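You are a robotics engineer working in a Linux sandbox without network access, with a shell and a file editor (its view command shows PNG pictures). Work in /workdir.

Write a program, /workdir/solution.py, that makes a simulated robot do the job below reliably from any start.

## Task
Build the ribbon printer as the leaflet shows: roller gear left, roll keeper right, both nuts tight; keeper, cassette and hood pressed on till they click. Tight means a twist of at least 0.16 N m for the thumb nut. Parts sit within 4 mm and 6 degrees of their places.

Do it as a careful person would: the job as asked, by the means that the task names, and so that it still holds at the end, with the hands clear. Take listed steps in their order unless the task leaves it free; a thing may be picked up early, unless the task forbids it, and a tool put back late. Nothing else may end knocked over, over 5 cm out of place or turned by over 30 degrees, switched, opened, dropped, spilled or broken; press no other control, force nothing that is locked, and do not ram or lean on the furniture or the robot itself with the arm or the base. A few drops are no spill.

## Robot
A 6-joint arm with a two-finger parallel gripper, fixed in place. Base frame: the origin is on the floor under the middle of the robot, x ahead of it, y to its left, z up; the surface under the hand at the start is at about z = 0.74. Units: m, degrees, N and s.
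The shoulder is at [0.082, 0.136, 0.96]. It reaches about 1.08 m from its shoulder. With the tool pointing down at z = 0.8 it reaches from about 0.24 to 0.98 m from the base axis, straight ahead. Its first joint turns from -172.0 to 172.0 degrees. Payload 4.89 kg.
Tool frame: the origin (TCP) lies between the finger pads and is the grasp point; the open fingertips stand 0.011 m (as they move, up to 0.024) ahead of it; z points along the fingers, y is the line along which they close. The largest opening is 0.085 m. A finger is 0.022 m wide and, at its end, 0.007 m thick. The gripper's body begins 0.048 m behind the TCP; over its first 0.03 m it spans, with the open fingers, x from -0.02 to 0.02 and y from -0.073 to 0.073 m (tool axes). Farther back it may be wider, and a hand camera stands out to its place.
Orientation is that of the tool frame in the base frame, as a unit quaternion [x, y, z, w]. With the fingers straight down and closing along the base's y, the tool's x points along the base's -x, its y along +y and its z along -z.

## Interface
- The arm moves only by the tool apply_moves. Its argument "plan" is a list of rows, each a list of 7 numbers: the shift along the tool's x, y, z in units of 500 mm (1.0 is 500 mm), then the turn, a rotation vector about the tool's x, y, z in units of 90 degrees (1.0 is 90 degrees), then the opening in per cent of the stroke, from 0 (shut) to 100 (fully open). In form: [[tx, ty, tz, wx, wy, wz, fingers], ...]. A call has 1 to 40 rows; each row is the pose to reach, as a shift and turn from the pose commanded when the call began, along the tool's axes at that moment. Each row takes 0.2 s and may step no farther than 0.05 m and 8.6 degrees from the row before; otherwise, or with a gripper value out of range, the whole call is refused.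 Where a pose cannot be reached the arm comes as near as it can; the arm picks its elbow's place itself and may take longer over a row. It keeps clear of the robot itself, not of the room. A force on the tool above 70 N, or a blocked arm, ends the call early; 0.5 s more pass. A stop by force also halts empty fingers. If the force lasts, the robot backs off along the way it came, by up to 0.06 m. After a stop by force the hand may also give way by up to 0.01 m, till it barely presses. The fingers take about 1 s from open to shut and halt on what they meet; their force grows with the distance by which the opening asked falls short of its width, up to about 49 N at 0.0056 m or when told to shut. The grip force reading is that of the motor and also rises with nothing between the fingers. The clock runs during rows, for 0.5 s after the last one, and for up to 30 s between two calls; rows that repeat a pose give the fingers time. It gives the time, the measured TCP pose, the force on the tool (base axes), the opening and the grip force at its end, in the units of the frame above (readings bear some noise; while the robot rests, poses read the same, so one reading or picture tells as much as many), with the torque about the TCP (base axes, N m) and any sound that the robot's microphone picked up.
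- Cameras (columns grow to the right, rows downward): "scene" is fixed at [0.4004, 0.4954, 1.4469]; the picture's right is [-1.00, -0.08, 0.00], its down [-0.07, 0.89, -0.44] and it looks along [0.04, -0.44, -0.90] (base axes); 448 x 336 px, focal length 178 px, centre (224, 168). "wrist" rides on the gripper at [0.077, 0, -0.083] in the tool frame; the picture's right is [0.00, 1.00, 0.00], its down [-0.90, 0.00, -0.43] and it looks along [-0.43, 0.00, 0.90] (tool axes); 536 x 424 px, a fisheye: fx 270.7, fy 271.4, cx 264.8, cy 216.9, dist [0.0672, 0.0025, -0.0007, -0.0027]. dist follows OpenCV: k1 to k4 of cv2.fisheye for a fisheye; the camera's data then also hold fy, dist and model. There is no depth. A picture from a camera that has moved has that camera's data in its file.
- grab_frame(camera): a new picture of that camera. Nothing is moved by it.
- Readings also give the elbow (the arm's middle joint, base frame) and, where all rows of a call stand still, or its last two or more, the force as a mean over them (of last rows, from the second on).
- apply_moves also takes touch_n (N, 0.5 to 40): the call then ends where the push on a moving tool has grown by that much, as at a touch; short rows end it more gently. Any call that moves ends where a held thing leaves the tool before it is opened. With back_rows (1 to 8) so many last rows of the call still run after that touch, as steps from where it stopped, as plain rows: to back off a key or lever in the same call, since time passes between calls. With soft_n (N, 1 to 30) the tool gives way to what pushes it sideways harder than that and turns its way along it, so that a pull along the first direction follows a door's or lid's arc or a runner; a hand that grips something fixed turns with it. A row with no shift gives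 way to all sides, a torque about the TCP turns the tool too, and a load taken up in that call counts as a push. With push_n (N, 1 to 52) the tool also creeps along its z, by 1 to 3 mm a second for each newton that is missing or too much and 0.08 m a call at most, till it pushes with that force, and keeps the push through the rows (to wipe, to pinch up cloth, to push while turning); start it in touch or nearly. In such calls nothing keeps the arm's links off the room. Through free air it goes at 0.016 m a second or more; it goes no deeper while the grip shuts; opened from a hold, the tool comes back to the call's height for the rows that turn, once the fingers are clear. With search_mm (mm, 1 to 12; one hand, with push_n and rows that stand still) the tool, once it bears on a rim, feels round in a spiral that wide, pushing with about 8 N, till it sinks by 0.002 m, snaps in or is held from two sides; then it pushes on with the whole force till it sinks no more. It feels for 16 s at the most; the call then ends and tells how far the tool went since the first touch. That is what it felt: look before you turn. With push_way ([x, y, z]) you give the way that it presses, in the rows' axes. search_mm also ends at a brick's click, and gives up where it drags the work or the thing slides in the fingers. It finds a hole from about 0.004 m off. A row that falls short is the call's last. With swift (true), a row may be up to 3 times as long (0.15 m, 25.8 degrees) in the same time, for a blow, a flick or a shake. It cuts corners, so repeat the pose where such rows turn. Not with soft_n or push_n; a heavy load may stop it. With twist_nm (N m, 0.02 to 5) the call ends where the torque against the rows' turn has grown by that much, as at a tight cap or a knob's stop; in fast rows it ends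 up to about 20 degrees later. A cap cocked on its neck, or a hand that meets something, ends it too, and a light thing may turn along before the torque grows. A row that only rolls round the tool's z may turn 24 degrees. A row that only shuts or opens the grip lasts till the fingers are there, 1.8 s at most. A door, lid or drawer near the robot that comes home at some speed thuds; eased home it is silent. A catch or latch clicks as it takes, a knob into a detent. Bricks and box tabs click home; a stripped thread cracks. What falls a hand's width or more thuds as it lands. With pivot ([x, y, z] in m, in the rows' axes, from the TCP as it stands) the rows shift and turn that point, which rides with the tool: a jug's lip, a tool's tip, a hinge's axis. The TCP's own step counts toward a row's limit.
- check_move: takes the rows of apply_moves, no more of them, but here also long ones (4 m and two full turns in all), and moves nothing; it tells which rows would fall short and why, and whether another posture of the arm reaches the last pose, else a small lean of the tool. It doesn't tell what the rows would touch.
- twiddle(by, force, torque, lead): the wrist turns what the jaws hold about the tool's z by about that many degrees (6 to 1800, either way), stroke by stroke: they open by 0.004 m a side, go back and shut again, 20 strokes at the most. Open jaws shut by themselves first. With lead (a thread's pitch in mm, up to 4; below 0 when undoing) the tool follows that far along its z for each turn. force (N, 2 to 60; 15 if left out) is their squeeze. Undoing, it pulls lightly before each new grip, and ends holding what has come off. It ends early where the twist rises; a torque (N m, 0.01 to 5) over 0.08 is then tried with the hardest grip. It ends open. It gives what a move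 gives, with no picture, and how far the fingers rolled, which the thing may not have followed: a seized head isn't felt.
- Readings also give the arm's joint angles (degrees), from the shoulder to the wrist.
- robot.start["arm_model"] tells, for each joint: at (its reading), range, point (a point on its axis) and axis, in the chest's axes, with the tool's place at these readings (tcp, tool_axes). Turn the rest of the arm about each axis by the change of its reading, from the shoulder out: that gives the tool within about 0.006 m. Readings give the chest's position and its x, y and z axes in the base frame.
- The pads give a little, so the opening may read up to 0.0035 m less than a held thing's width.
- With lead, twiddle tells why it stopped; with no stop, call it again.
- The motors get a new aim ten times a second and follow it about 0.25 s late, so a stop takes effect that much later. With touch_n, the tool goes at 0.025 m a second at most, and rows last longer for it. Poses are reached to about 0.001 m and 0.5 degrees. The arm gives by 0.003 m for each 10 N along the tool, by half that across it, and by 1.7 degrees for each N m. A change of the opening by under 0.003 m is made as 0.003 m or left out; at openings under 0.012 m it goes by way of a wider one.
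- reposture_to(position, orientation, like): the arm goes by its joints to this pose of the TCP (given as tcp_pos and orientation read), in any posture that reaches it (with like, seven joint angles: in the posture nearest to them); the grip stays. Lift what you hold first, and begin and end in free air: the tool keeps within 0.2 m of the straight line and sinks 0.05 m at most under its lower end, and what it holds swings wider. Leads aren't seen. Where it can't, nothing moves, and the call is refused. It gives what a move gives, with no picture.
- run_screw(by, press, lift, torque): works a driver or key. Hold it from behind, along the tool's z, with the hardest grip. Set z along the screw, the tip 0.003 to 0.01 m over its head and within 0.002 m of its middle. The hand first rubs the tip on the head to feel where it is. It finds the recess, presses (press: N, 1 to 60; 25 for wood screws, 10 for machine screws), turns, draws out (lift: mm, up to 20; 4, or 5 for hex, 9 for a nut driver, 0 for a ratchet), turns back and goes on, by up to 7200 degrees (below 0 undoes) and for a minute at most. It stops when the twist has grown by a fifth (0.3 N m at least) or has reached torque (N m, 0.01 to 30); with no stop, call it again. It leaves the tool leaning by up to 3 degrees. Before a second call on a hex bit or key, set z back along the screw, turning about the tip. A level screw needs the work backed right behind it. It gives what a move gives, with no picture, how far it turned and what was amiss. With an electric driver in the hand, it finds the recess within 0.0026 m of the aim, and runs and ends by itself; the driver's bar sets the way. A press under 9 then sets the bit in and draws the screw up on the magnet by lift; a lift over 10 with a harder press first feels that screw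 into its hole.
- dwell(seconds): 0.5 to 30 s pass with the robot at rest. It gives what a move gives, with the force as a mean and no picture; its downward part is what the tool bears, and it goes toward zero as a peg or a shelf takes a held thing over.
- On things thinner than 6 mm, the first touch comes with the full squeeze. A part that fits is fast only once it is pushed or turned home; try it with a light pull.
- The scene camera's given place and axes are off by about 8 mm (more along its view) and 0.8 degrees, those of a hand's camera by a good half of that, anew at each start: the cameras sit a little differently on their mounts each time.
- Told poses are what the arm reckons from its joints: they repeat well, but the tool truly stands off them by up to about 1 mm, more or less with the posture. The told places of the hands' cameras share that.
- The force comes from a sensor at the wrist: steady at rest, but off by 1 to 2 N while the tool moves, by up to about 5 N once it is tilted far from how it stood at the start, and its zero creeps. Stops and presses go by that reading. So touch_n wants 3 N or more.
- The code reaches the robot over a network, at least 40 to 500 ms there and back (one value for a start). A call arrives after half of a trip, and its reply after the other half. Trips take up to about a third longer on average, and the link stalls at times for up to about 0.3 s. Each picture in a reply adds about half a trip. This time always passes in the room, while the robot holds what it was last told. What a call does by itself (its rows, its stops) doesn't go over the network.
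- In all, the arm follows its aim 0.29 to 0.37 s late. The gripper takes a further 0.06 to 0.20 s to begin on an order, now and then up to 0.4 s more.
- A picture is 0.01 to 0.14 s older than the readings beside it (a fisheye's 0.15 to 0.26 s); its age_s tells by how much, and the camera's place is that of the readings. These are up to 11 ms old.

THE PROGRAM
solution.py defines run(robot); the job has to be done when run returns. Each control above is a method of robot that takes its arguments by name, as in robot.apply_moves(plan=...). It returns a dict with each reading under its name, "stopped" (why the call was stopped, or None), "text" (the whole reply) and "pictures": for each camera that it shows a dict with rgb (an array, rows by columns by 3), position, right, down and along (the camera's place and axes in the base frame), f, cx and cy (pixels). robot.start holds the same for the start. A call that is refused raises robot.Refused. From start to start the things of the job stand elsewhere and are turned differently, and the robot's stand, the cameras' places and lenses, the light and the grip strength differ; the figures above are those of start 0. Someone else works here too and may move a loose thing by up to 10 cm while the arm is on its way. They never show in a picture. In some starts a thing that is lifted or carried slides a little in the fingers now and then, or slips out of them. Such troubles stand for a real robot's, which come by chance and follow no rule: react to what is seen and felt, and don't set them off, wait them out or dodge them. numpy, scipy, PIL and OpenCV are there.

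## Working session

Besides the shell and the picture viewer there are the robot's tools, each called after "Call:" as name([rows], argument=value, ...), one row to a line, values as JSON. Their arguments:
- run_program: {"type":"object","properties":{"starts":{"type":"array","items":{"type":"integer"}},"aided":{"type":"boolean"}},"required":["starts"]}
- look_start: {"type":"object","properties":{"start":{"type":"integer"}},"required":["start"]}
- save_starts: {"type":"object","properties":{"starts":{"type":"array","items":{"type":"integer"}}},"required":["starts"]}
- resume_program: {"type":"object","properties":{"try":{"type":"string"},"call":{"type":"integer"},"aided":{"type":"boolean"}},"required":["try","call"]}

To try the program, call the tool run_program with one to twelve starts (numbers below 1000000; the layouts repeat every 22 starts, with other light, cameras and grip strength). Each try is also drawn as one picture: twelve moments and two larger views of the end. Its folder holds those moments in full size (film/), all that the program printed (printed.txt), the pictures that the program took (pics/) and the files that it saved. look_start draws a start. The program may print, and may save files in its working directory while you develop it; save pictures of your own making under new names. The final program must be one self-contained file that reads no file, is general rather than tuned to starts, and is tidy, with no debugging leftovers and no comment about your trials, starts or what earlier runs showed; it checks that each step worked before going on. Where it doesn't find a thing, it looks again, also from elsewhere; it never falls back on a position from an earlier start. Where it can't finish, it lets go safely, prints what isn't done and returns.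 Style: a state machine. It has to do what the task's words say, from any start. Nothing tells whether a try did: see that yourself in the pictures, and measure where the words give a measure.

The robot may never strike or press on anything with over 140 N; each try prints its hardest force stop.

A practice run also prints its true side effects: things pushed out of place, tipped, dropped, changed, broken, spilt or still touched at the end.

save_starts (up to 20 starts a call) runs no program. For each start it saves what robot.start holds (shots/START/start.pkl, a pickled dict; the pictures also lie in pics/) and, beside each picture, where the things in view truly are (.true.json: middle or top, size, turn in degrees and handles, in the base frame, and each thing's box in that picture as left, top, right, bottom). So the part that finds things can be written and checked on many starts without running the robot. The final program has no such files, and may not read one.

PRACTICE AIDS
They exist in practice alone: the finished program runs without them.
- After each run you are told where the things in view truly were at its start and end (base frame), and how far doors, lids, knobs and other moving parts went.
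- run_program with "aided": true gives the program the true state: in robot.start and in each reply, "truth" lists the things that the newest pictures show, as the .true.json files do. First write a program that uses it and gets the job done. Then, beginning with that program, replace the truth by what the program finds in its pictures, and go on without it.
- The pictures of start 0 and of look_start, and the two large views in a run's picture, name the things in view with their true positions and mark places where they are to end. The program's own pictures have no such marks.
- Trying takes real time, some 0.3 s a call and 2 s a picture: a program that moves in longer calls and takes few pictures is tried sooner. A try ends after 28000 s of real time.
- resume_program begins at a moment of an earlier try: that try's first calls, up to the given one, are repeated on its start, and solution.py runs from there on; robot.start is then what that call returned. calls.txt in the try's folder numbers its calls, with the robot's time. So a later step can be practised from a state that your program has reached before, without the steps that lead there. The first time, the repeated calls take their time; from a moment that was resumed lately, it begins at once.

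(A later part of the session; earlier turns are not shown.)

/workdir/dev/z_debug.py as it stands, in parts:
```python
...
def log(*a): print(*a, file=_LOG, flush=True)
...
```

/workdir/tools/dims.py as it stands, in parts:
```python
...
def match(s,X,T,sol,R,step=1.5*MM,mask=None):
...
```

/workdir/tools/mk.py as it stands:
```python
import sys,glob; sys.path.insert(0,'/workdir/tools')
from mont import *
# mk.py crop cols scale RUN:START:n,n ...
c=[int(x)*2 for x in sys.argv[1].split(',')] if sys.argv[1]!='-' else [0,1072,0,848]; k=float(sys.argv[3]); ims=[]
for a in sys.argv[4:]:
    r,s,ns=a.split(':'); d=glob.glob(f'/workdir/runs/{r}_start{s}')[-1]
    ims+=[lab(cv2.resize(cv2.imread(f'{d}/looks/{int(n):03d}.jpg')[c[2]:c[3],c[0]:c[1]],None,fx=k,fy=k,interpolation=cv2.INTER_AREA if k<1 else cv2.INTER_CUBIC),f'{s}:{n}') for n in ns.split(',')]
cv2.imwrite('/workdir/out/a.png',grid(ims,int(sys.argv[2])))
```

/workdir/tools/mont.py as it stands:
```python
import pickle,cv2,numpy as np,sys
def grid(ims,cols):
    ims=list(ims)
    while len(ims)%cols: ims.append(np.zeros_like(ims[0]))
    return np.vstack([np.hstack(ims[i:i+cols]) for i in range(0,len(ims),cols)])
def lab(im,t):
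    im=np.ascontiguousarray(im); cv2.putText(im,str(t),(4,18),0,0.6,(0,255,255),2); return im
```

```bash
cd /workdir; python tools/sm.py 017 | cut -c1-420
```

```text
== 017_start110
   spindle {sweep 4} table 0.7399 seat [75.3 -2.0 -81.2] cost12.2/lean42/65 ali[14]:block=0.00/0.0mm <put_aside> <set_down> cost9.6/lean62/45 rea[17]:spindle=0.68/3.5mm ins=-0.2
   roller ins=-0.0
   head ins=0.4
   nut 1 STOP:stopped in row 4: it sank and bears again, or is held from two sides   SPIRAL ins=5.2 tw1060 tw900 tw203*
   nut 2 ins=4.7 tw1050 tw900 tw204*
   cassette G[52]1.5mm/2.3 ins=0.5 [snap] pre=-3.6
   roll ins=-0.0
   keeper ins=1.5 [snap] pre=-1.0
   reel cost7.8/lean60/30 rea[66]:reel=0.40/0.8mm tak[67]:reel=0.33/0.4mm G[68]1.4mm/0.6 ins=-0.5
   hood rea[73]:hood=0.71/4.9mm ins=1.2 [snap] pre=-0.2 ver[77]:hood=0.36/1.0mm
   END 905.7 left []
== 017_start113
   spindle {sweep 2} table 0.7402 seat [75.6 4.4 -81.9] cost1.8/lean3/17/via rea[9]:spindle=0.70/2.4mm <set_down> cost8.9/lean48/58 G[15]9.7mm/2.0 ali[16]:block=0.33/1.4mm ali[17]:block=0.32/0.0mm ins=0.6 ver[18]:block=0.32/0.5mm
   roller ins=0.3
   head G[28]2.7mm/0.8 ins=1.6
   nut 1 ins=4.5 tw1050 tw900 tw201*
   nut 2 ins=4.0 tw1060 tw900 tw201*
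   cassette ins=1.2 [snap] pre=-3.9
   roll G[49]14.9mm/0.1 ins=0.0
   keeper STOP:stopped in row 6: the held thing left the tool {!! 54 the arm was stopped on its way (stopped in row 6: the held thing left the tool; the commanded pose is now the measured one)} <recover> {search keeper 54} {found 56} ins=1.4 [snap] pre=-1.1
   reel cost8.1/lean45/45 G[64]1.0mm/0.9 ins=0.4 ver[68]:reel=0.41/0.9mm
   hood rea[69]:hood=0.79/2.9mm ins=1.6 [snap] pre=0.2 ver[74]:hood=0.37/0.8mm
   END 840.8 left []
== 017_start115
   spindle {sweep 3 cassette=0.47} table 0.7395 seat [73.3 -1.8 -90.9] cost6.4/lean15/58 rea[10]:spindle=0.78/2.6mm ins=0.1
   roller ins=-0.8
   head STOP:stopped in row 4: the held thing left the tool {!! 23 the arm was stopped on its way (stopped in row 4: the held thing left the tool; the commanded pose is now the measured one)} <recover> {search head 23} {found 25} ins=0.3
   nut 1 ins=4.8 tw1050 tw900 tw240*
   nut 2 ins=4.5 tw1050 tw900 tw202*
   cassette cost7.5/lean36/36/via rea[44]:cassette=0.80/5.4mm cost7.5/lean36/36/via STOP:stopped in row 8: the held thing left the tool {!! 47 the arm was stopped on its way (stopped in row 8: the held thing left the tool; the commanded pose is now the measured one)} <recover> {search cassette 47} {found 49} cost7.6/lean36/36/via <set_down> ins=2.1 [snap] pre=0.7
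   roll ins=-0.3
   keeper ins=1.6 [snap] pre=-0.9
   reel cost9.7/lean60/33 tak[71]:reel=0.38/0.2mm G[72]1.1mm/0.7 G[73]1.2mm/1.5 ins=-0.7 ver[76]:body=0.43/0.1mm
   hood ins=2.1 [snap] pre=0.4
   END 934.2 left []
== 017_start117
   spindle {sweep 4 cassette=0.45} cpu-calibrate16 table 0.739 seat [73.6 -2.5 -85.9] ins=-1.7
   roller rea[17]:roller=0.67/2.8mm tak[18]:roller=0.37/0.4mm G[20]1.2mm/0.3 ins=0.7
   head G[26]2.9mm/1.1 ali[26]:body=0.37/0.6mm ali[27]:body=0.38/0.7mm ali[28]:body=0.38/0.2mm STOP:stopped in row 4: it sank and bears again, or is held from two sides   SPIRAL ins=0.3 ver[29]:body=0.42/0.7mm ver[29]:head=0.43/3.6mm
   nut 1 ins=3.6 tw1050 tw900 tw202*
   nut 2 ins=4.2 tw1050 tw900 tw234*
   cassette cost4.2/lean24/24/via <set_down> ins=1.7 [snap] pre=-3.9
   roll STOP:stopped in row 5: the held thing left the tool {!! 55 the arm was stopped on its way (stopped in row 5: the held thing left the tool; the commanded pose is now the measured one)} <recover> {search roll 55} {found 57} ins=0.3
   keeper ins=1.1 [snap] pre=-1.7 ver[71]:spindle=0.40/0.6mm
   reel cost7.9/lean45/45 G[74]1.3mm/0.2 ali[75]:body=0.50/2.2mm ins=-1.7 ver[78]:reel=0.49/2.7mm
   hood rea[79]:hood=0.32/2.4mm tak[80]:hood=0.36/7.3mm G[82]7.0mm/0.5 ali[82]:body=0.61/2.3mm ins=12.3 pre=7.2 <press_on> touch-press_on STOP:stopped in row 5: the held thing left the tool {!! 84 the hood didn't click} <recover> rea[85]:hood=0.16/2.0mm {!! 85 there is no room to take the hood} <recover> {search hood 85} pla[88]:hood=0.23/0.6mm pla[88]:hood=0.15/1.0mm pla[88]:hood=0.10/0.2mm {sweep 4 hood=0.36} pla[9
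   END 2012.4 left ['hood']
== 017_start118
   spindle {sweep 4 cassette=0.50 spindle=0.47} table 0.7396 seat [76.2 6.7 -86.6] cost6.1/lean10/58 ali[14]:block=0.38/0.6mm ali[15]:block=0.38/0.2mm ali[16]:block=0.39/0.2mm ins=-1.1 ver[17]:block=0.44/1.2mm
   roller ins=-0.5
   head cost10.6/lean38/38/via {glance nut 1 24 [-1.62 -3.35 0.00][0.0 0.0 -1.6]} tak[25]:head=0.12/1.8mm G[26]2.0mm/10.1 <set_down> ins=-0.8
   nut 1 ins=4.2 tw1080 tw980 tw119* ver[39]:body=0.56/2.5mm
   nut 2 rea[40]:nut 2=0.72/3.4mm ins=4.7 tw1050 tw900 tw203*
   cassette rea[46]:cassette=0.79/2.2mm ali[50]:body=0.44/0.2mm ins=1.7 [snap] pre=-1.6
   roll ins=-0.0
   keeper ins=1.0 [snap] pre=-0.4
   reel cost7.8/lean45/45 tak[64]:reel=0.36/0.3mm ins=1.4 ver[69]:reel=0.39/1.8mm
   hood ins=1.7 [snap] pre=-1.2 ver[75]:hood=0.38/0.6mm
   END 855.3 left []
== 017_start122
   spindle {sweep 4 hood=0.48} table 0.7398 seat [69.1 -5.9 -75.5] ins=-0.2
   roller tak[17]:roller=0.35/0.1mm ins=-0.1
   head cost5.2/lean24/24 rea[23]:head=0.01/1.2mm cost9.9/lean36/36 ins=1.0
   nut 1 ins=4.7 tw1050 tw900 tw201*
   nut 2 ins=4.9 tw1060 tw900 tw213*
   cassette G[45]1.1mm/0.9 STOP:stopped in row 4: it sank and bears again, or is held from two sides   SPIRAL ins=1.0 [snap] pre=-2.4
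   roll ins=-0.1
   keeper ins=1.1 [snap] pre=-1.1
   reel cost9.8/lean60/33 rea[59]:reel=0.35/0.9mm tak[60]:reel=0.27/0.5mm G[61]1.2mm/0.4 G[62]1.1mm/0.7 ins=0.0
   hood cost7.6/lean36/36 ali[68]:body=0.37/0.5mm ali[69]:body=0.35/0.2mm ali[70]:body=0.37/0.0mm ins=1.6 [snap] pre=-2.0 ver[71]:body=0.37/0.1mm ver[71]:hood=0.41/0.9mm
   END 906.4 left []
== 017_start123
   spindle {sweep 3 cassette=0.46} table 0.7399 seat [73.3 1.4 -88.0] {search spindle 9} {found 12} cpu-take_stock21 cost7.0/lean1/58 tak[14]:spindle=0.40/0.9mm ins=0.3
   roller ins=-0.4
   head ins=0.9
   nut 1 ins=4.8 tw1050 tw900 tw239*
   nut 2 ins=4.4 tw1050 tw900 tw201*
   cassette ins=1.5 [snap] pre=-0.4
   roll ins=-0.1
   keeper ins=1.5 [snap] pre=-1.1
   reel cost7.8/lean45/45 ali[64]:body=0.44/0.8mm ali[66]:body=0.42/0.1mm ins=-0.0
   hood cost6.6/lean36/36 rea[68]:hood=0.63/2.9mm ins=1.6 [snap] pre=-1.1 ver[73]:hood=0.33/1.4mm
   END 927.1 left []
== 017_start124
   spindle {sweep 3} table 0.7404 seat [77.4 -0.8 -86.3] ins=-0.6
   roller rea[15]:roller=0.36/2.5mm tak[17]:roller=0.30/0.7mm ins=0.0
   head ins=0.4 ver[26]:head=0.35/0.9mm
   nut 1 ins=5.0 tw1060 tw900 tw198*
   nut 2 ins=4.5 tw1050 tw900 tw229*
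   cassette ins=2.0 [snap] pre=-2.2
   roll ins=-0.2
   keeper ins=1.5 [snap] pre=-1.5 ver[56]:spindle=0.39/0.8mm
   reel cost8.2/lean60/30 tak[58]:reel=0.35/0.3mm G[59]1.2mm/0.1 G[60]1.2mm/0.4 ali[60]:body=0.44/0.6mm ali[61]:body=0.44/0.3mm ins=0.6 ver[62]:body=0.44/0.4mm
   hood rea[63]:hood=0.83/2.8mm ins=4.6 [snap] pre=0.1 ver[69]:hood=0.41/1.3mm
   END 854.0 left []
== 017_start125
   spindle {sweep 4 cassette=0.40} table 0.7396 seat [75.8 1.0 -79.1] ins=-1.4
   roller tak[19]:roller=0.38/0.2mm ins=-0.7
   head ins=0.5 ver[31]:head=0.44/0.6mm
   nut 1 ins=4.3 tw1060 tw900 tw204*
   nut 2 ins=4.7 tw1050 tw900 tw204*
   cassette cost12.1/lean46/46/via tak[46]:cassette=0.32/3.7mm G[47]4.5mm/5.9 <set_down> G[48]1.3mm/0.7 rea[49]:cassette=0.74/4.3mm G[54]0.7mm/1.7 G[55]1.6mm/1.8 STOP:stopped in row 4: it sank and bears again, or is held from two sides   SPIRAL ins=2.4 [snap] pre=-2.1
   roll ins=0.1
   keeper ins=1.4 [snap] pre=-1.5
   reel cost7.7/lean52/38 tak[69]:reel=0.33/0.2mm G[70]1.3mm/0.4 ins=0.5 ver[73]:reel=0.39/1.7mm
   hood ins=7.3 [snap] pre=4.4 ver[79]:hood=0.37/0.8mm
   END 842.3 left []
== 017_start126
   spindle {sweep 3} table 0.7401 seat [76.2 3.2 -83.4] cost0.4/lean0/0/via <set_down> cost9.0/lean49/58 ali[17]:block=0.39/0.7mm ali[18]:block=0.38/0.1mm ins=0.5 ver[19]:block=0.23/1.0mm
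   roller tak[21]:roller=0.32/0.2mm ins=-0.4
   head ins=0.4
   nut 1 ins=4.6 tw1060 tw900 tw200*
   nut 2 ins=4.5 tw1040 tw900 tw231*
   cassette ins=1.5 [snap] pre=-0.7
   roll ins=-0.1
   keeper STOP:stopped in row 4: the held thing left the tool {!! 57 the arm was stopped on its way (stopped in row 4: the held thing left the tool; the commanded pose is now the measured one)} <recover> {search keeper 57} {found 59} ins=1.3 [snap] pre=-1.5
   reel cost9.7/lean60/33 rea[67]:reel=0.27/1.7mm {!! 67 the reel isn't where it was} <recover> {search reel 67} pla[70]:reel=0.04/2.3mm pla[70]:reel=0.04/5.9mm {sweep 4 reel=0.00} {sweep 4 reel=0.00} {sweep 4 reel=0.00} {!! 83 the reel wasn't found} <recover> {search reel 83} pla[86]:reel=0.03/3.7mm pla[86]:reel=0.04/2.0mm {sweep 4 reel=0.00} {sweep 4 reel=0.00} {sweep 4 reel=0.00} {!! 99 the reel wasn't found} <rec
   END 1573.1 left ['reel', 'hood']
== 017_start129
   spindle {sweep 5 spindle=0.00} table 0.7392 seat [80.1 0.3 -83.2] {search spindle 9} {sweep 1} {found 12} cpu-take_stock19 ins=-1.3
   roller rea[19]:roller=0.37/4.3mm tak[21]:roller=0.40/0.4mm ins=-0.4
   head tak[26]:head=0.42/0.4mm ins=0.3 ver[30]:head=0.37/0.9mm
   nut 1 ins=4.6 tw1050 tw900 tw210*
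   nut 2 ins=4.6 tw1040 tw910 tw233*
   cassette ins=1.8 [snap] pre=-2.9
   roll G[55]1.5mm/0.4 G[56]1.9mm/0.5 ins=0.0
   keeper ins=2.2 [snap] pre=-0.5 ver[63]:spindle=0.40/1.3mm
   reel cost7.9/lean45/45 rea[64]:reel=0.41/0.6mm tak[65]:reel=0.36/0.4mm G[66]1.1mm/0.5 ins=-0.5 ver[69]:reel=0.39/1.3mm
   hood ins=1.3 [snap] pre=-0.1 ver[75]:hood=0.34/1.0mm
   END 846.3 left []
== 017_start130
   spindle {sweep 3 cassette=0.48} table 0.7394 seat [80.0 1.6 -86.5] ins=-1.2
   roller tak[18]:roller=0.42/0.5mm ins=-0.2
   head ins=0.2
   nut 1 ins=4.7 tw1040 tw900 tw240*
   nut 2 ins=4.8 tw1080 tw960 tw117*
   cassette ins=1.3 [snap] pre=-1.2
   roll ins=-0.1
   keeper ins=1.4 [snap] pre=-1.1
   reel cost7.9/lean60/30 rea[61]:reel=0.44/0.4mm tak[62]:reel=0.32/0.2mm G[63]1.1mm/1.1 ins=-1.3 ver[66]:reel=0.43/1.2mm
   hood rea[67]:hood=0.84/4.1mm ins=1.9 [snap] pre=0.3
   END 883.2 left []
```

```bash
cd /workdir; awk '/^plan hood/{f=1} f' runs/017_start117/log.txt | head -62 | cut -c1-200; python tools/mk.py - 3 0.5 017:117:79,80,81,82,84,85
```

```text
plan hood
     cost 2.5 lean 12/12 open 38 final True
reach hood
   868s apply 19  d [200.6 82.3 37.3] z110.4 w38.1/0   
   look 79
     fit hood 0.32 [1.14 -2.12 0.00][0.0 0.0 -0.1]
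take hood
   869s apply 2  d [4.2 -1.5 -15.1] z95.5 w38.1/0   
   872s apply 9 {'touch_n': 6} d [7.6 0.1 -33.6] z61.9 F [0.2 0.5 0.4] M [-0.08 0.03 -0.02] w38.1/0   
   874s apply 1  d [-0.1 0.0 0.0] z61.9 w14.1/33   
   look 80
     fit hood 0.36 [7.28 -0.18 0.00][0.0 0.0 0.1]
   876s apply 4  d [0.0 0.1 15.1] z76.8 w14.1/32   
   look 81
     grasp True [-0.11 0.00 -0.05] [0.0 -0.2 0.2]
carry hood
   882s apply 21  d [-182.0 -83.3 64.8] z141.5 w14.1/33   
align hood
   look 82
     grasp True [-6.91 0.27 1.26] [0.5 0.1 0.0]
     fit body 0.61 [2.16 -0.84 0.00][0.0 0.0 -0.2]
   884s apply 4  d [-9.2 1.3 -1.0] z140.6 w14.1/33   
   look 83
     grasp True [-0.04 -0.05 0.01] [-0.1 -0.0 0.0]
     fit body 0.70 [-0.25 -0.16 0.00][0.0 0.0 -0.0]
   886s apply 4  d [0.2 -0.2 1.2] z142.1 w14.1/33   
   look 84
     grasp True [-0.07 0.02 0.02] [0.0 -0.1 -0.0]
     fit body 0.68 [-0.26 0.12 0.00][0.0 0.0 -0.0]
insert hood
   890s apply 14 {'touch_n': 5} d [0.5 0.4 -22.7] z118.9 F [-0.4 0.7 -0.7] M [-0.11 -0.04 -0.04] w14.1/32 stopped in row 12: TOUCH  
     above seat 12.3
press hood
   893s apply 10 {'push_n': 48, 'push_way': '[0.20 -0.00 0.98]'} d [0.3 -0.5 -5.5] z113.4 F [-5.4 -6.3 46.2] M [-0.26 -0.28 -0.04] w14.1/33   
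   895s apply 5 {'push_n': 2, 'push_way': '[0.23 -0.01 0.97]'} d [0.5 0.1 0.3] z113.7 F [0.3 0.6 3.0] M [-0.09 -0.22 -0.02] w14.1/33   
     above seat 7.2
release hood
   896s apply 1  d [-0.1 0.2 -0.5] z113.2 w21.9/0   
   898s apply 5  d [-7.8 -0.9 33.1] z146.3 w21.9/0   
press_on hood
   900s apply 5  d [17.7 1.7 -12.6] z133.7 w21.9/0   
   903s apply 12 {'touch_n': 6} d [0.5 0.3 -23.0] z110.7 F [0.2 0.5 1.4] M [-0.09 0.00 0.00] w21.9/0 stopped in row 11: TOUCH  
   905s apply 10 {'push_n': 52, 'push_way': '[0.00 0.00 1.00]'} d [0.3 0.1 -0.9] z109.8 F [-7.2 -7.4 51.4] M [-0.42 0.71 -0.10] w21.9/12   
   908s apply 5 {'push_n': 2, 'push_way': '[-0.01 -0.00 1.00]'} d [-0.6 -0.6 0.9] z110.7 F [-0.1 0.0 0.2] M [-0.05 -0.01 0.00] w22.5/0 stopped in row 5: the held thing left the tool  
   909s apply 4  d [0.1 -0.2 35.3] z146.0 w22.5/0   
     NOTE !! 84 the hood didn't click
recover hood
   910s apply 1  d [0.0 0.0 0.0] z146.0 w32.4/0   
   912s apply 6  d [-0.2 0.1 39.4] z185.4 w32.4/0   
plan hood
     cost 0.6 lean 0/0 open 38 final True
reach hood
   914s apply 4  d [0.8 0.9 -22.9] z162.5 w38.4/0   
   look 85
     fit hood 0.16 [0.10 -2.00 -0.01][0.0 -0.0 1.2]
     cpu 5
plan hood
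     NOTE !! 85 there is no room to take the hood
recover hood
plan hood
     NOTE search hood 85
   924s apply 10  d [49.4 3.0 56.6] z219.3 w70.5/0   
```

View /workdir/out/a.png

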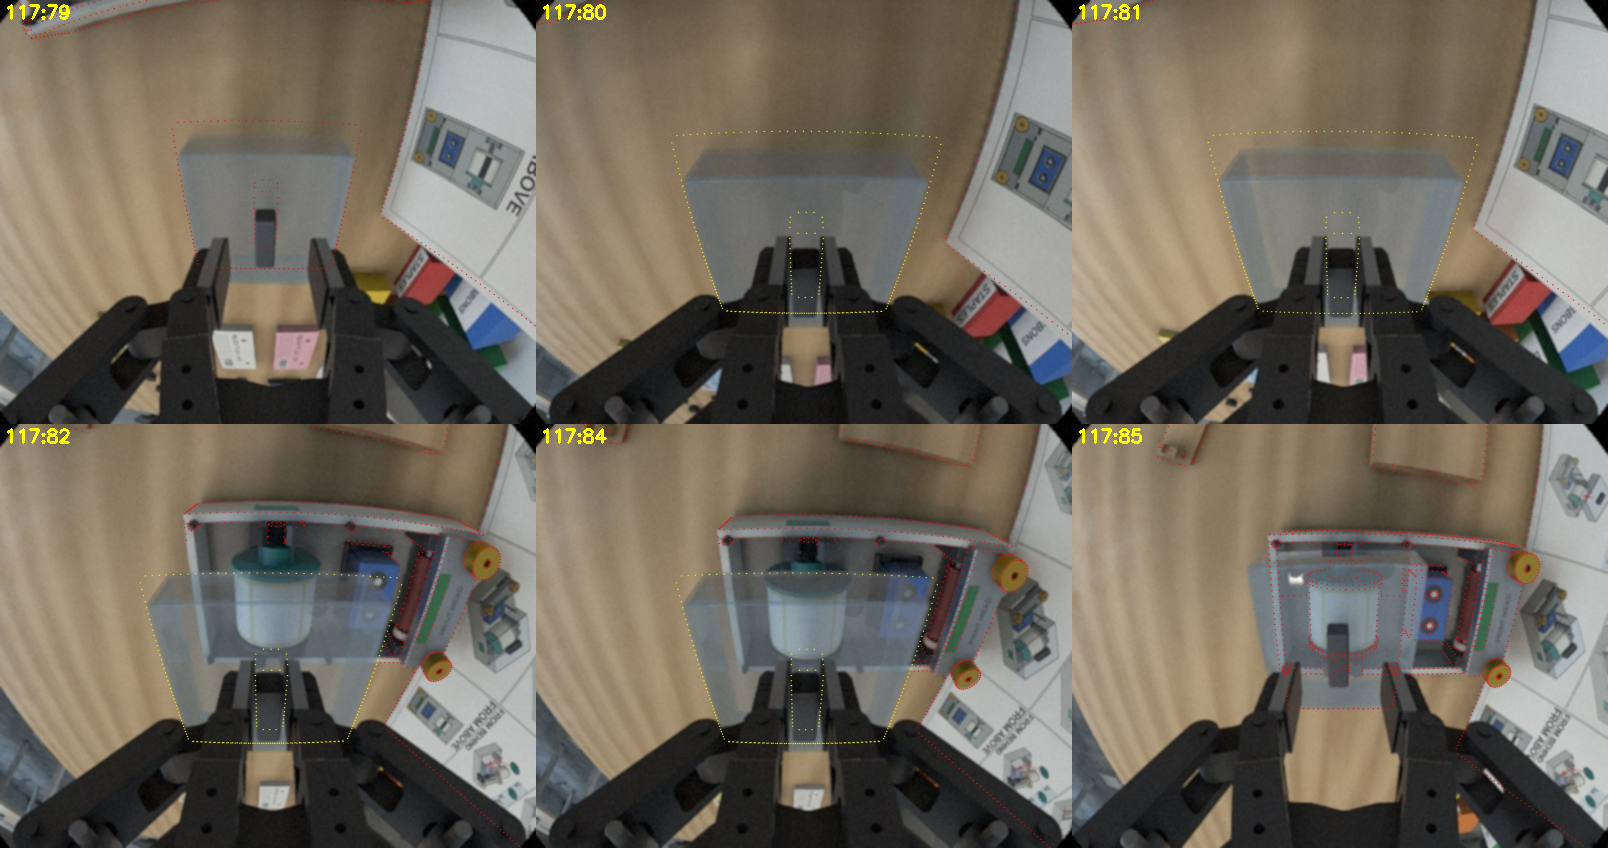

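```bash
cd /workdir; awk '/^align keeper/{f=1} f' runs/017_start126/log.txt | head -45 | cut -c1-200; python tools/mk.py - 3 0.5 017:126:64,66,67,68,69,70
```

```text
align keeper
   look 63
     grasp True [-0.01 -0.05 0.03] [0.1 -0.1 -0.0]
     fit roll 0.85 [0.08 -0.15 -0.00][0.0 0.0 -0.0]
   754s apply 4  d [0.9 -0.7 -1.0] z143.5 w21.3/37   
   look 64
     grasp True [-0.03 -0.01 0.04] [-0.0 -0.1 -0.0]
     fit roll 0.86 [-0.20 0.09 0.00][-0.0 -0.0 0.0]
   756s apply 4  d [0.3 0.8 -0.1] z143.4 w21.3/38   
   look 65
     grasp True [0.02 -0.00 -0.02] [-0.0 -0.0 -0.0]
     fit roll 0.86 [0.09 0.12 0.00][0.0 0.0 -0.0]
insert keeper
   760s apply 14 {'touch_n': 5} d [0.3 0.1 -32.4] z111.1 F [0.7 0.9 1.8] M [-0.12 0.09 0.03] w21.3/36 stopped in row 14: TOUCH  
     above seat 1.3
press keeper
   763s apply 10 {'push_n': 48, 'push_way': '[-0.00 -0.01 1.00]'} d [0.9 1.4 -3.0] z108.1 F [-3.7 -4.7 46.3] M [-0.35 0.14 0.07] w21.3/36  ['snap'] 
   764s apply 5 {'push_n': 2, 'push_way': '[0.01 -0.01 1.00]'} d [-0.4 -0.5 0.2] z108.3 F [0.3 0.8 2.2] M [-0.06 -0.05 0.03] w21.3/36   
     above seat -1.5
release keeper
   766s apply 1  d [0.0 0.0 0.0] z108.3 w30.0/0   
   767s apply 5  d [-0.1 -0.3 34.6] z142.9 w30.0/0   
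verify keeper
   look 66
     fit spindle 0.45 [0.12 -0.26 0.00][0.0 -0.0 -0.0]
     fit keeper 0.84 [0.12 0.37 -0.08][-0.0 -0.1 -0.0]
     TRUTH keeper [351 590 828] yaw 73 tilt 0
plan reel
     cost 9.7 lean 60/33 open 78 final True
reach reel
   773s apply 17  d [-38.0 -37.3 -56.9] z86.1 w78.3/0   
   look 67
     fit reel 0.27 [-0.46 1.59 -0.00][0.0 -0.0 -0.0]
     NOTE !! 67 the reel isn't where it was
recover reel
   776s apply 6  d [-24.6 -24.3 20.3] z106.4 w78.3/0   
plan reel
     NOTE search reel 67
   780s apply 15  d [61.7 61.8 114.0] z220.4 w70.3/0   
   look 68
   786s apply 8  d [175.0 21.3 -76.4] z143.9 w70.3/0   
   look 69
   791s apply 16  d [0.2 0.1 0.2] z144.1 w70.3/0   
   look 70
     fit reel 0.04 [2.31 -0.00 0.21][0.0 -1.4 -0.0]
```

View /workdir/out/a.png

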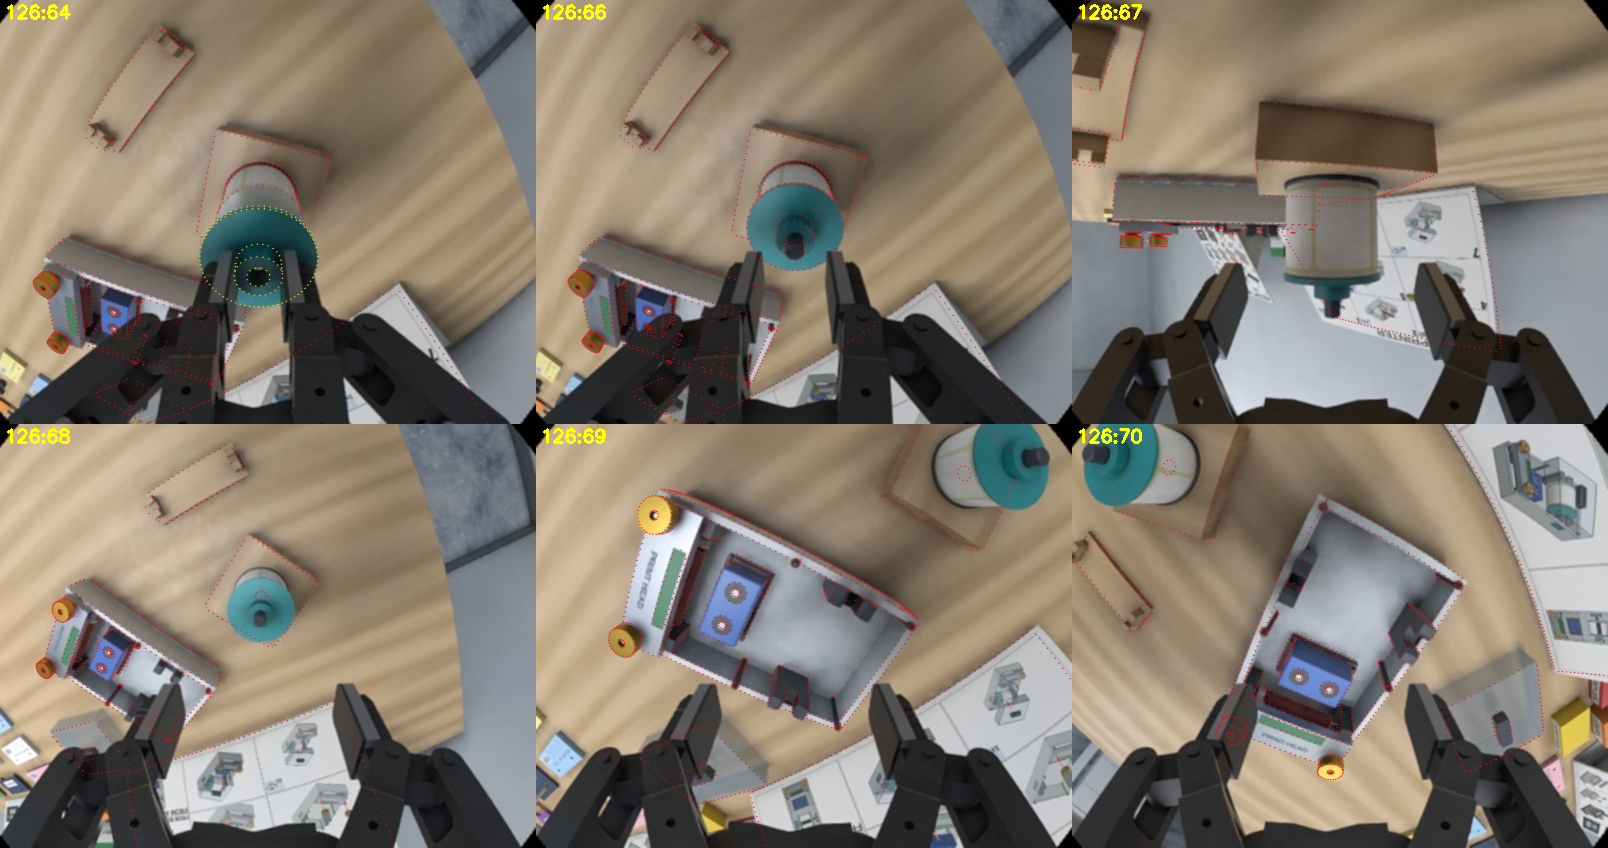

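```bash
cd /workdir; grep -h -B1 "held thing left" runs/01[5-7]*/log.txt | grep -v NOTE | grep -v '^--' | cut -c1-130 | grep -v "^   [0-9]*s apply.*push_n"; python tools/mk.py - 3 0.5 017:122:23,24 017:118:24,25,26 016:2:27
```

```text
carry nut 2
   560s apply 29  d [-259.1 -121.9 77.5] z121.9 F [-1.6 0.2 -0.3] M [-0.04 -0.19 0.00] w14.8/0 stopped in row 24: the held thing l
carry keeper
   717s apply 19  d [-0.3 -0.2 85.6] z129.4 F [0.4 0.1 -1.5] M [-0.02 0.06 -0.01] w13.9/0 stopped in row 6: the held thing left th
carry head
   220s apply 35  d [-0.1 0.1 51.2] z90.9 F [0.8 0.7 -1.3] M [-0.09 0.10 -0.01] w25.2/0 stopped in row 4: the held thing left the 
carry cassette
   701s apply 21  d [-67.7 -3.8 48.0] z97.0 F [0.0 0.6 -0.8] M [-0.06 -0.03 -0.11] w44.9/0 stopped in row 8: the held thing left t
carry roll
   744s apply 18  d [-0.3 -0.3 66.2] z126.0 F [-0.2 0.9 -0.4] M [-0.16 -0.04 -0.03] w45.6/0 stopped in row 5: the held thing left 
carry keeper
   726s apply 19  d [-0.1 -0.1 45.1] z88.6 F [0.4 0.6 0.8] M [-0.08 0.05 0.00] w14.1/0 stopped in row 4: the held thing left the t
```

View /workdir/out/a.png

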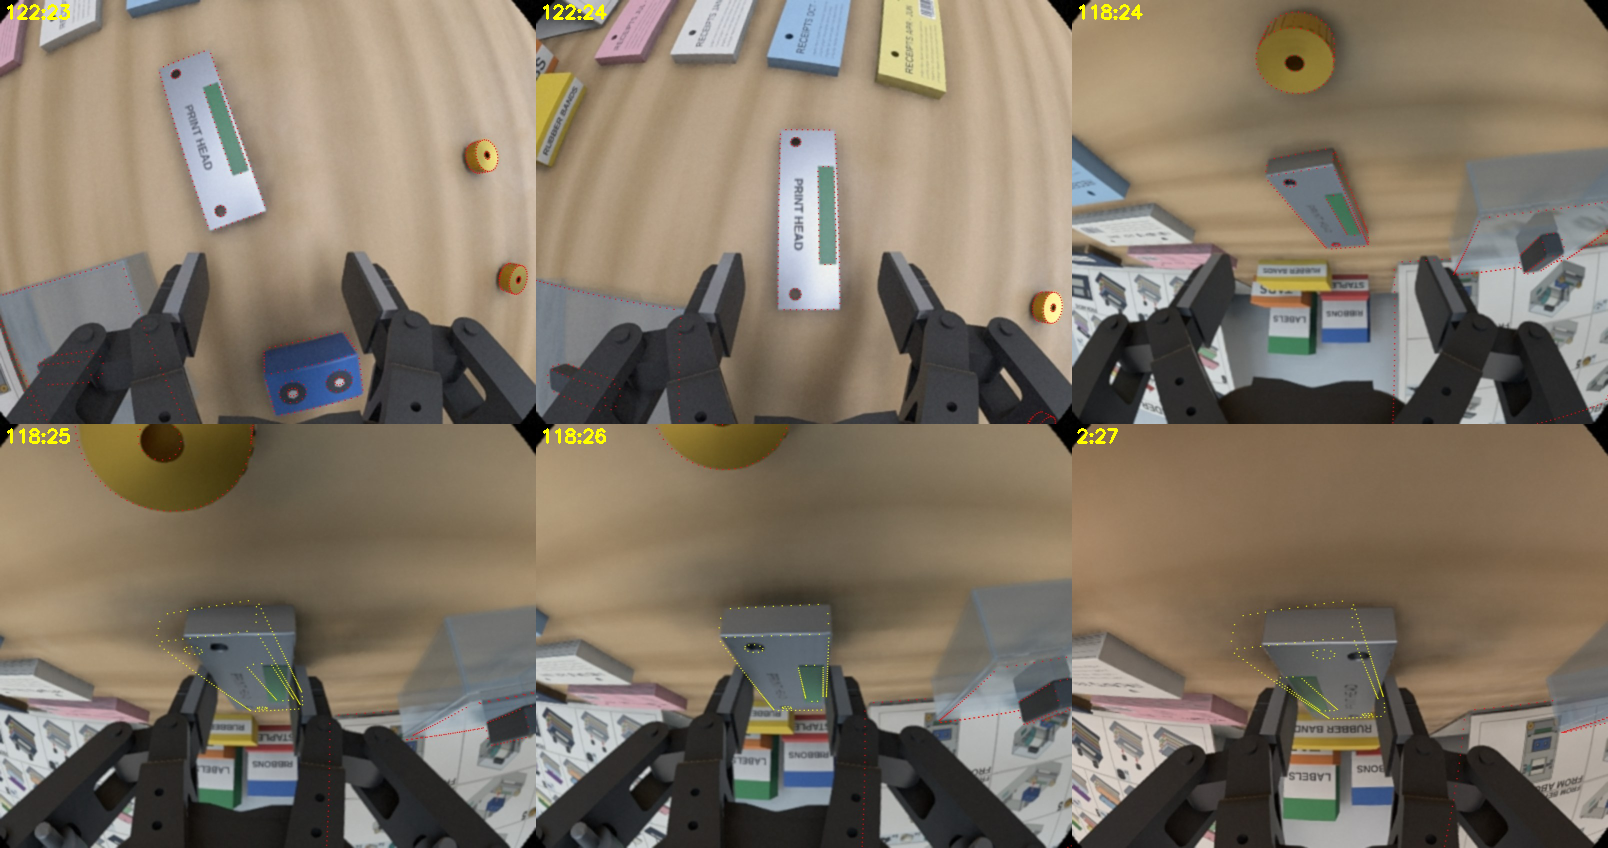

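```bash
cd /workdir; awk '/^take_stock/{f=1} /^plan roller/{f=0} f' runs/017_start110/log.txt | grep -v "apply" | head -50 | cut -c1-160; python tools/mk.py - 3 0.5 017:110:9,11,13,14,15,16
```

```text
take_stock spindle
   look 9
   look 10
     fit spindle 0.59 [0.14 0.51 0.12][-0.1 0.0 0.6]
     fit spindle 0.59 [-0.38 0.83 -0.14][-0.0 -0.1 -0.5]
     cpu 5
plan spindle
     cost 12.2 lean 42/65 open 48 final True
reach spindle
   look 11
     fit spindle 0.73 [-0.24 -0.10 -1.61][-0.1 0.1 0.0]
take spindle
   look 12
     fit spindle 0.51 [0.31 0.87 1.25][-0.5 -0.1 0.1]
   look 13
     grasp True [-0.46 -0.05 0.59] [0.1 -0.3 0.1]
carry spindle
align spindle
   look 14
     grasp True [0.17 -0.01 -0.21] [-0.0 0.2 -0.1]
     fit block 0.00 [0.00 0.00 0.00][0.0 0.0 0.0]
   look 15
     fit block 0.84 [0.44 -0.20 0.00][0.0 0.0 -0.1]
     cpu 5
put_aside spindle
carry spindle
set_down spindle
   look 16
     grasp True [-0.05 0.04 0.02] [0.0 -0.0 0.0]
plan spindle
     cost 9.6 lean 62/45 open 48 final True
reach spindle
   look 17
     fit spindle 0.68 [-3.40 -0.15 0.62][0.6 1.8 -3.8]
take spindle
   look 18
     fit spindle 0.48 [0.38 -1.29 -0.18][-0.2 0.0 -0.0]
   look 19
     grasp True [0.02 -0.00 -0.05] [0.0 0.1 -0.0]
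carry spindle
align spindle
   look 20
     grasp True [0.05 0.03 -0.10] [0.1 -0.1 -0.1]
     fit block 0.67 [0.59 -0.21 0.00][0.0 0.0 -0.1]
   look 21
     grasp True [-0.01 0.00 0.03] [-0.0 -0.0 0.0]
     fit block 0.66 [0.00 -0.00 0.00][0.0 0.0 0.0]
   look 22
     grasp True [-0.00 -0.00 0.03] [0.0 0.0 -0.0]
     fit block 0.68 [-0.03 -0.12 0.00][0.0 0.0 -0.0]
```

View /workdir/out/a.png

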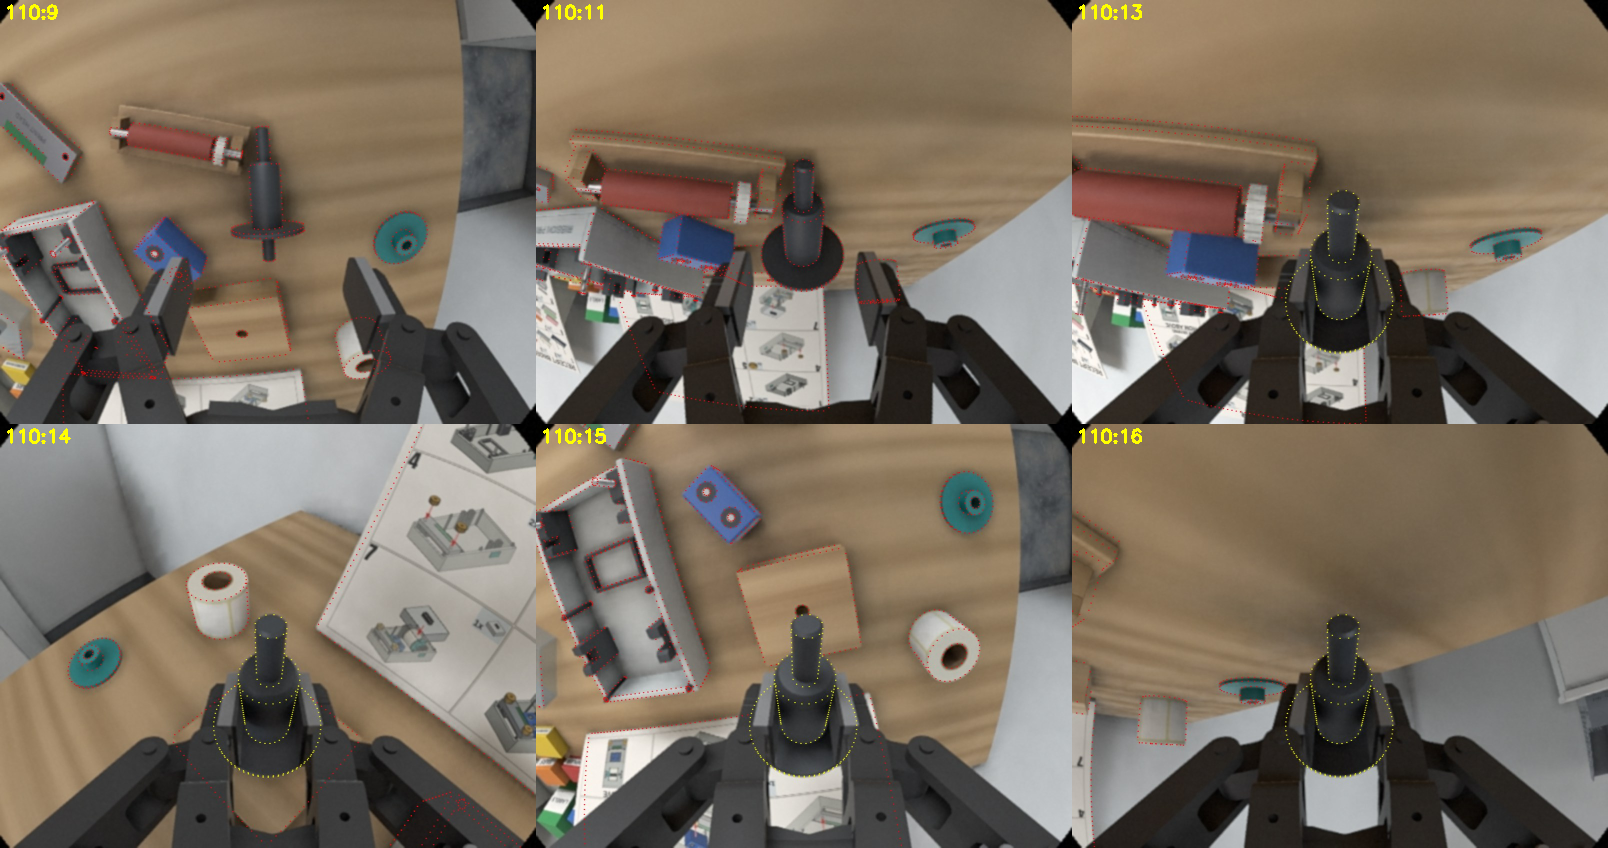

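```bash
cd /workdir; python - <<'E'
import glob,re
for d in sorted(glob.glob('runs/01[567]_*')):
    st=None
    for l in open(d+'/log.txt'):
        if not l.startswith(' '): st=l.strip()
        if l.startswith('   look'): n=l.split()[1]
        m=re.match(r'\s+grasp (\w+) \[(.*?)\] \[(.*?)\]',l)
        if m and (sum(float(x)**2 for x in m[2].split())>2.5**2 or sum(float(x)**2 for x in m[3].split())>3**2): print(d[5:],st,n,l.strip())
E
python tools/mk.py 130,400,150,424 6 0.5 017:113:14,15,27,28,48,49 017:117:25,26 016:2:32,33 017:125:46,47
```

```text
016_start2 take head 28 grasp True [-1.21 -0.35 0.25] [4.2 -0.7 6.0]
016_start2 set_down head 29 grasp True [0.35 1.25 0.51] [3.7 0.4 1.3]
016_start2 align head 33 grasp True [-1.53 0.17 5.06] [-0.4 1.3 -0.1]
016_start2 take nut 2 52 grasp True [7.01 -0.54 -9.86] [0.2 21.4 -0.0]
017_start113 take spindle 15 grasp True [-7.59 0.09 5.99] [-0.0 2.0 0.0]
017_start113 align head 28 grasp True [0.22 -0.01 2.70] [0.1 0.8 0.1]
017_start113 take roll 49 grasp True [-0.50 -0.07 14.92] [0.0 0.1 -0.0]
017_start117 align head 26 grasp True [0.37 0.11 2.87] [-0.3 1.0 0.2]
017_start117 align hood 82 grasp True [-6.91 0.27 1.26] [0.5 0.1 0.0]
017_start118 take head 26 grasp True [-1.03 0.99 1.44] [6.4 0.0 7.8]
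017_start125 take cassette 47 grasp True [0.18 4.23 -1.51] [2.6 -1.0 5.2]
```

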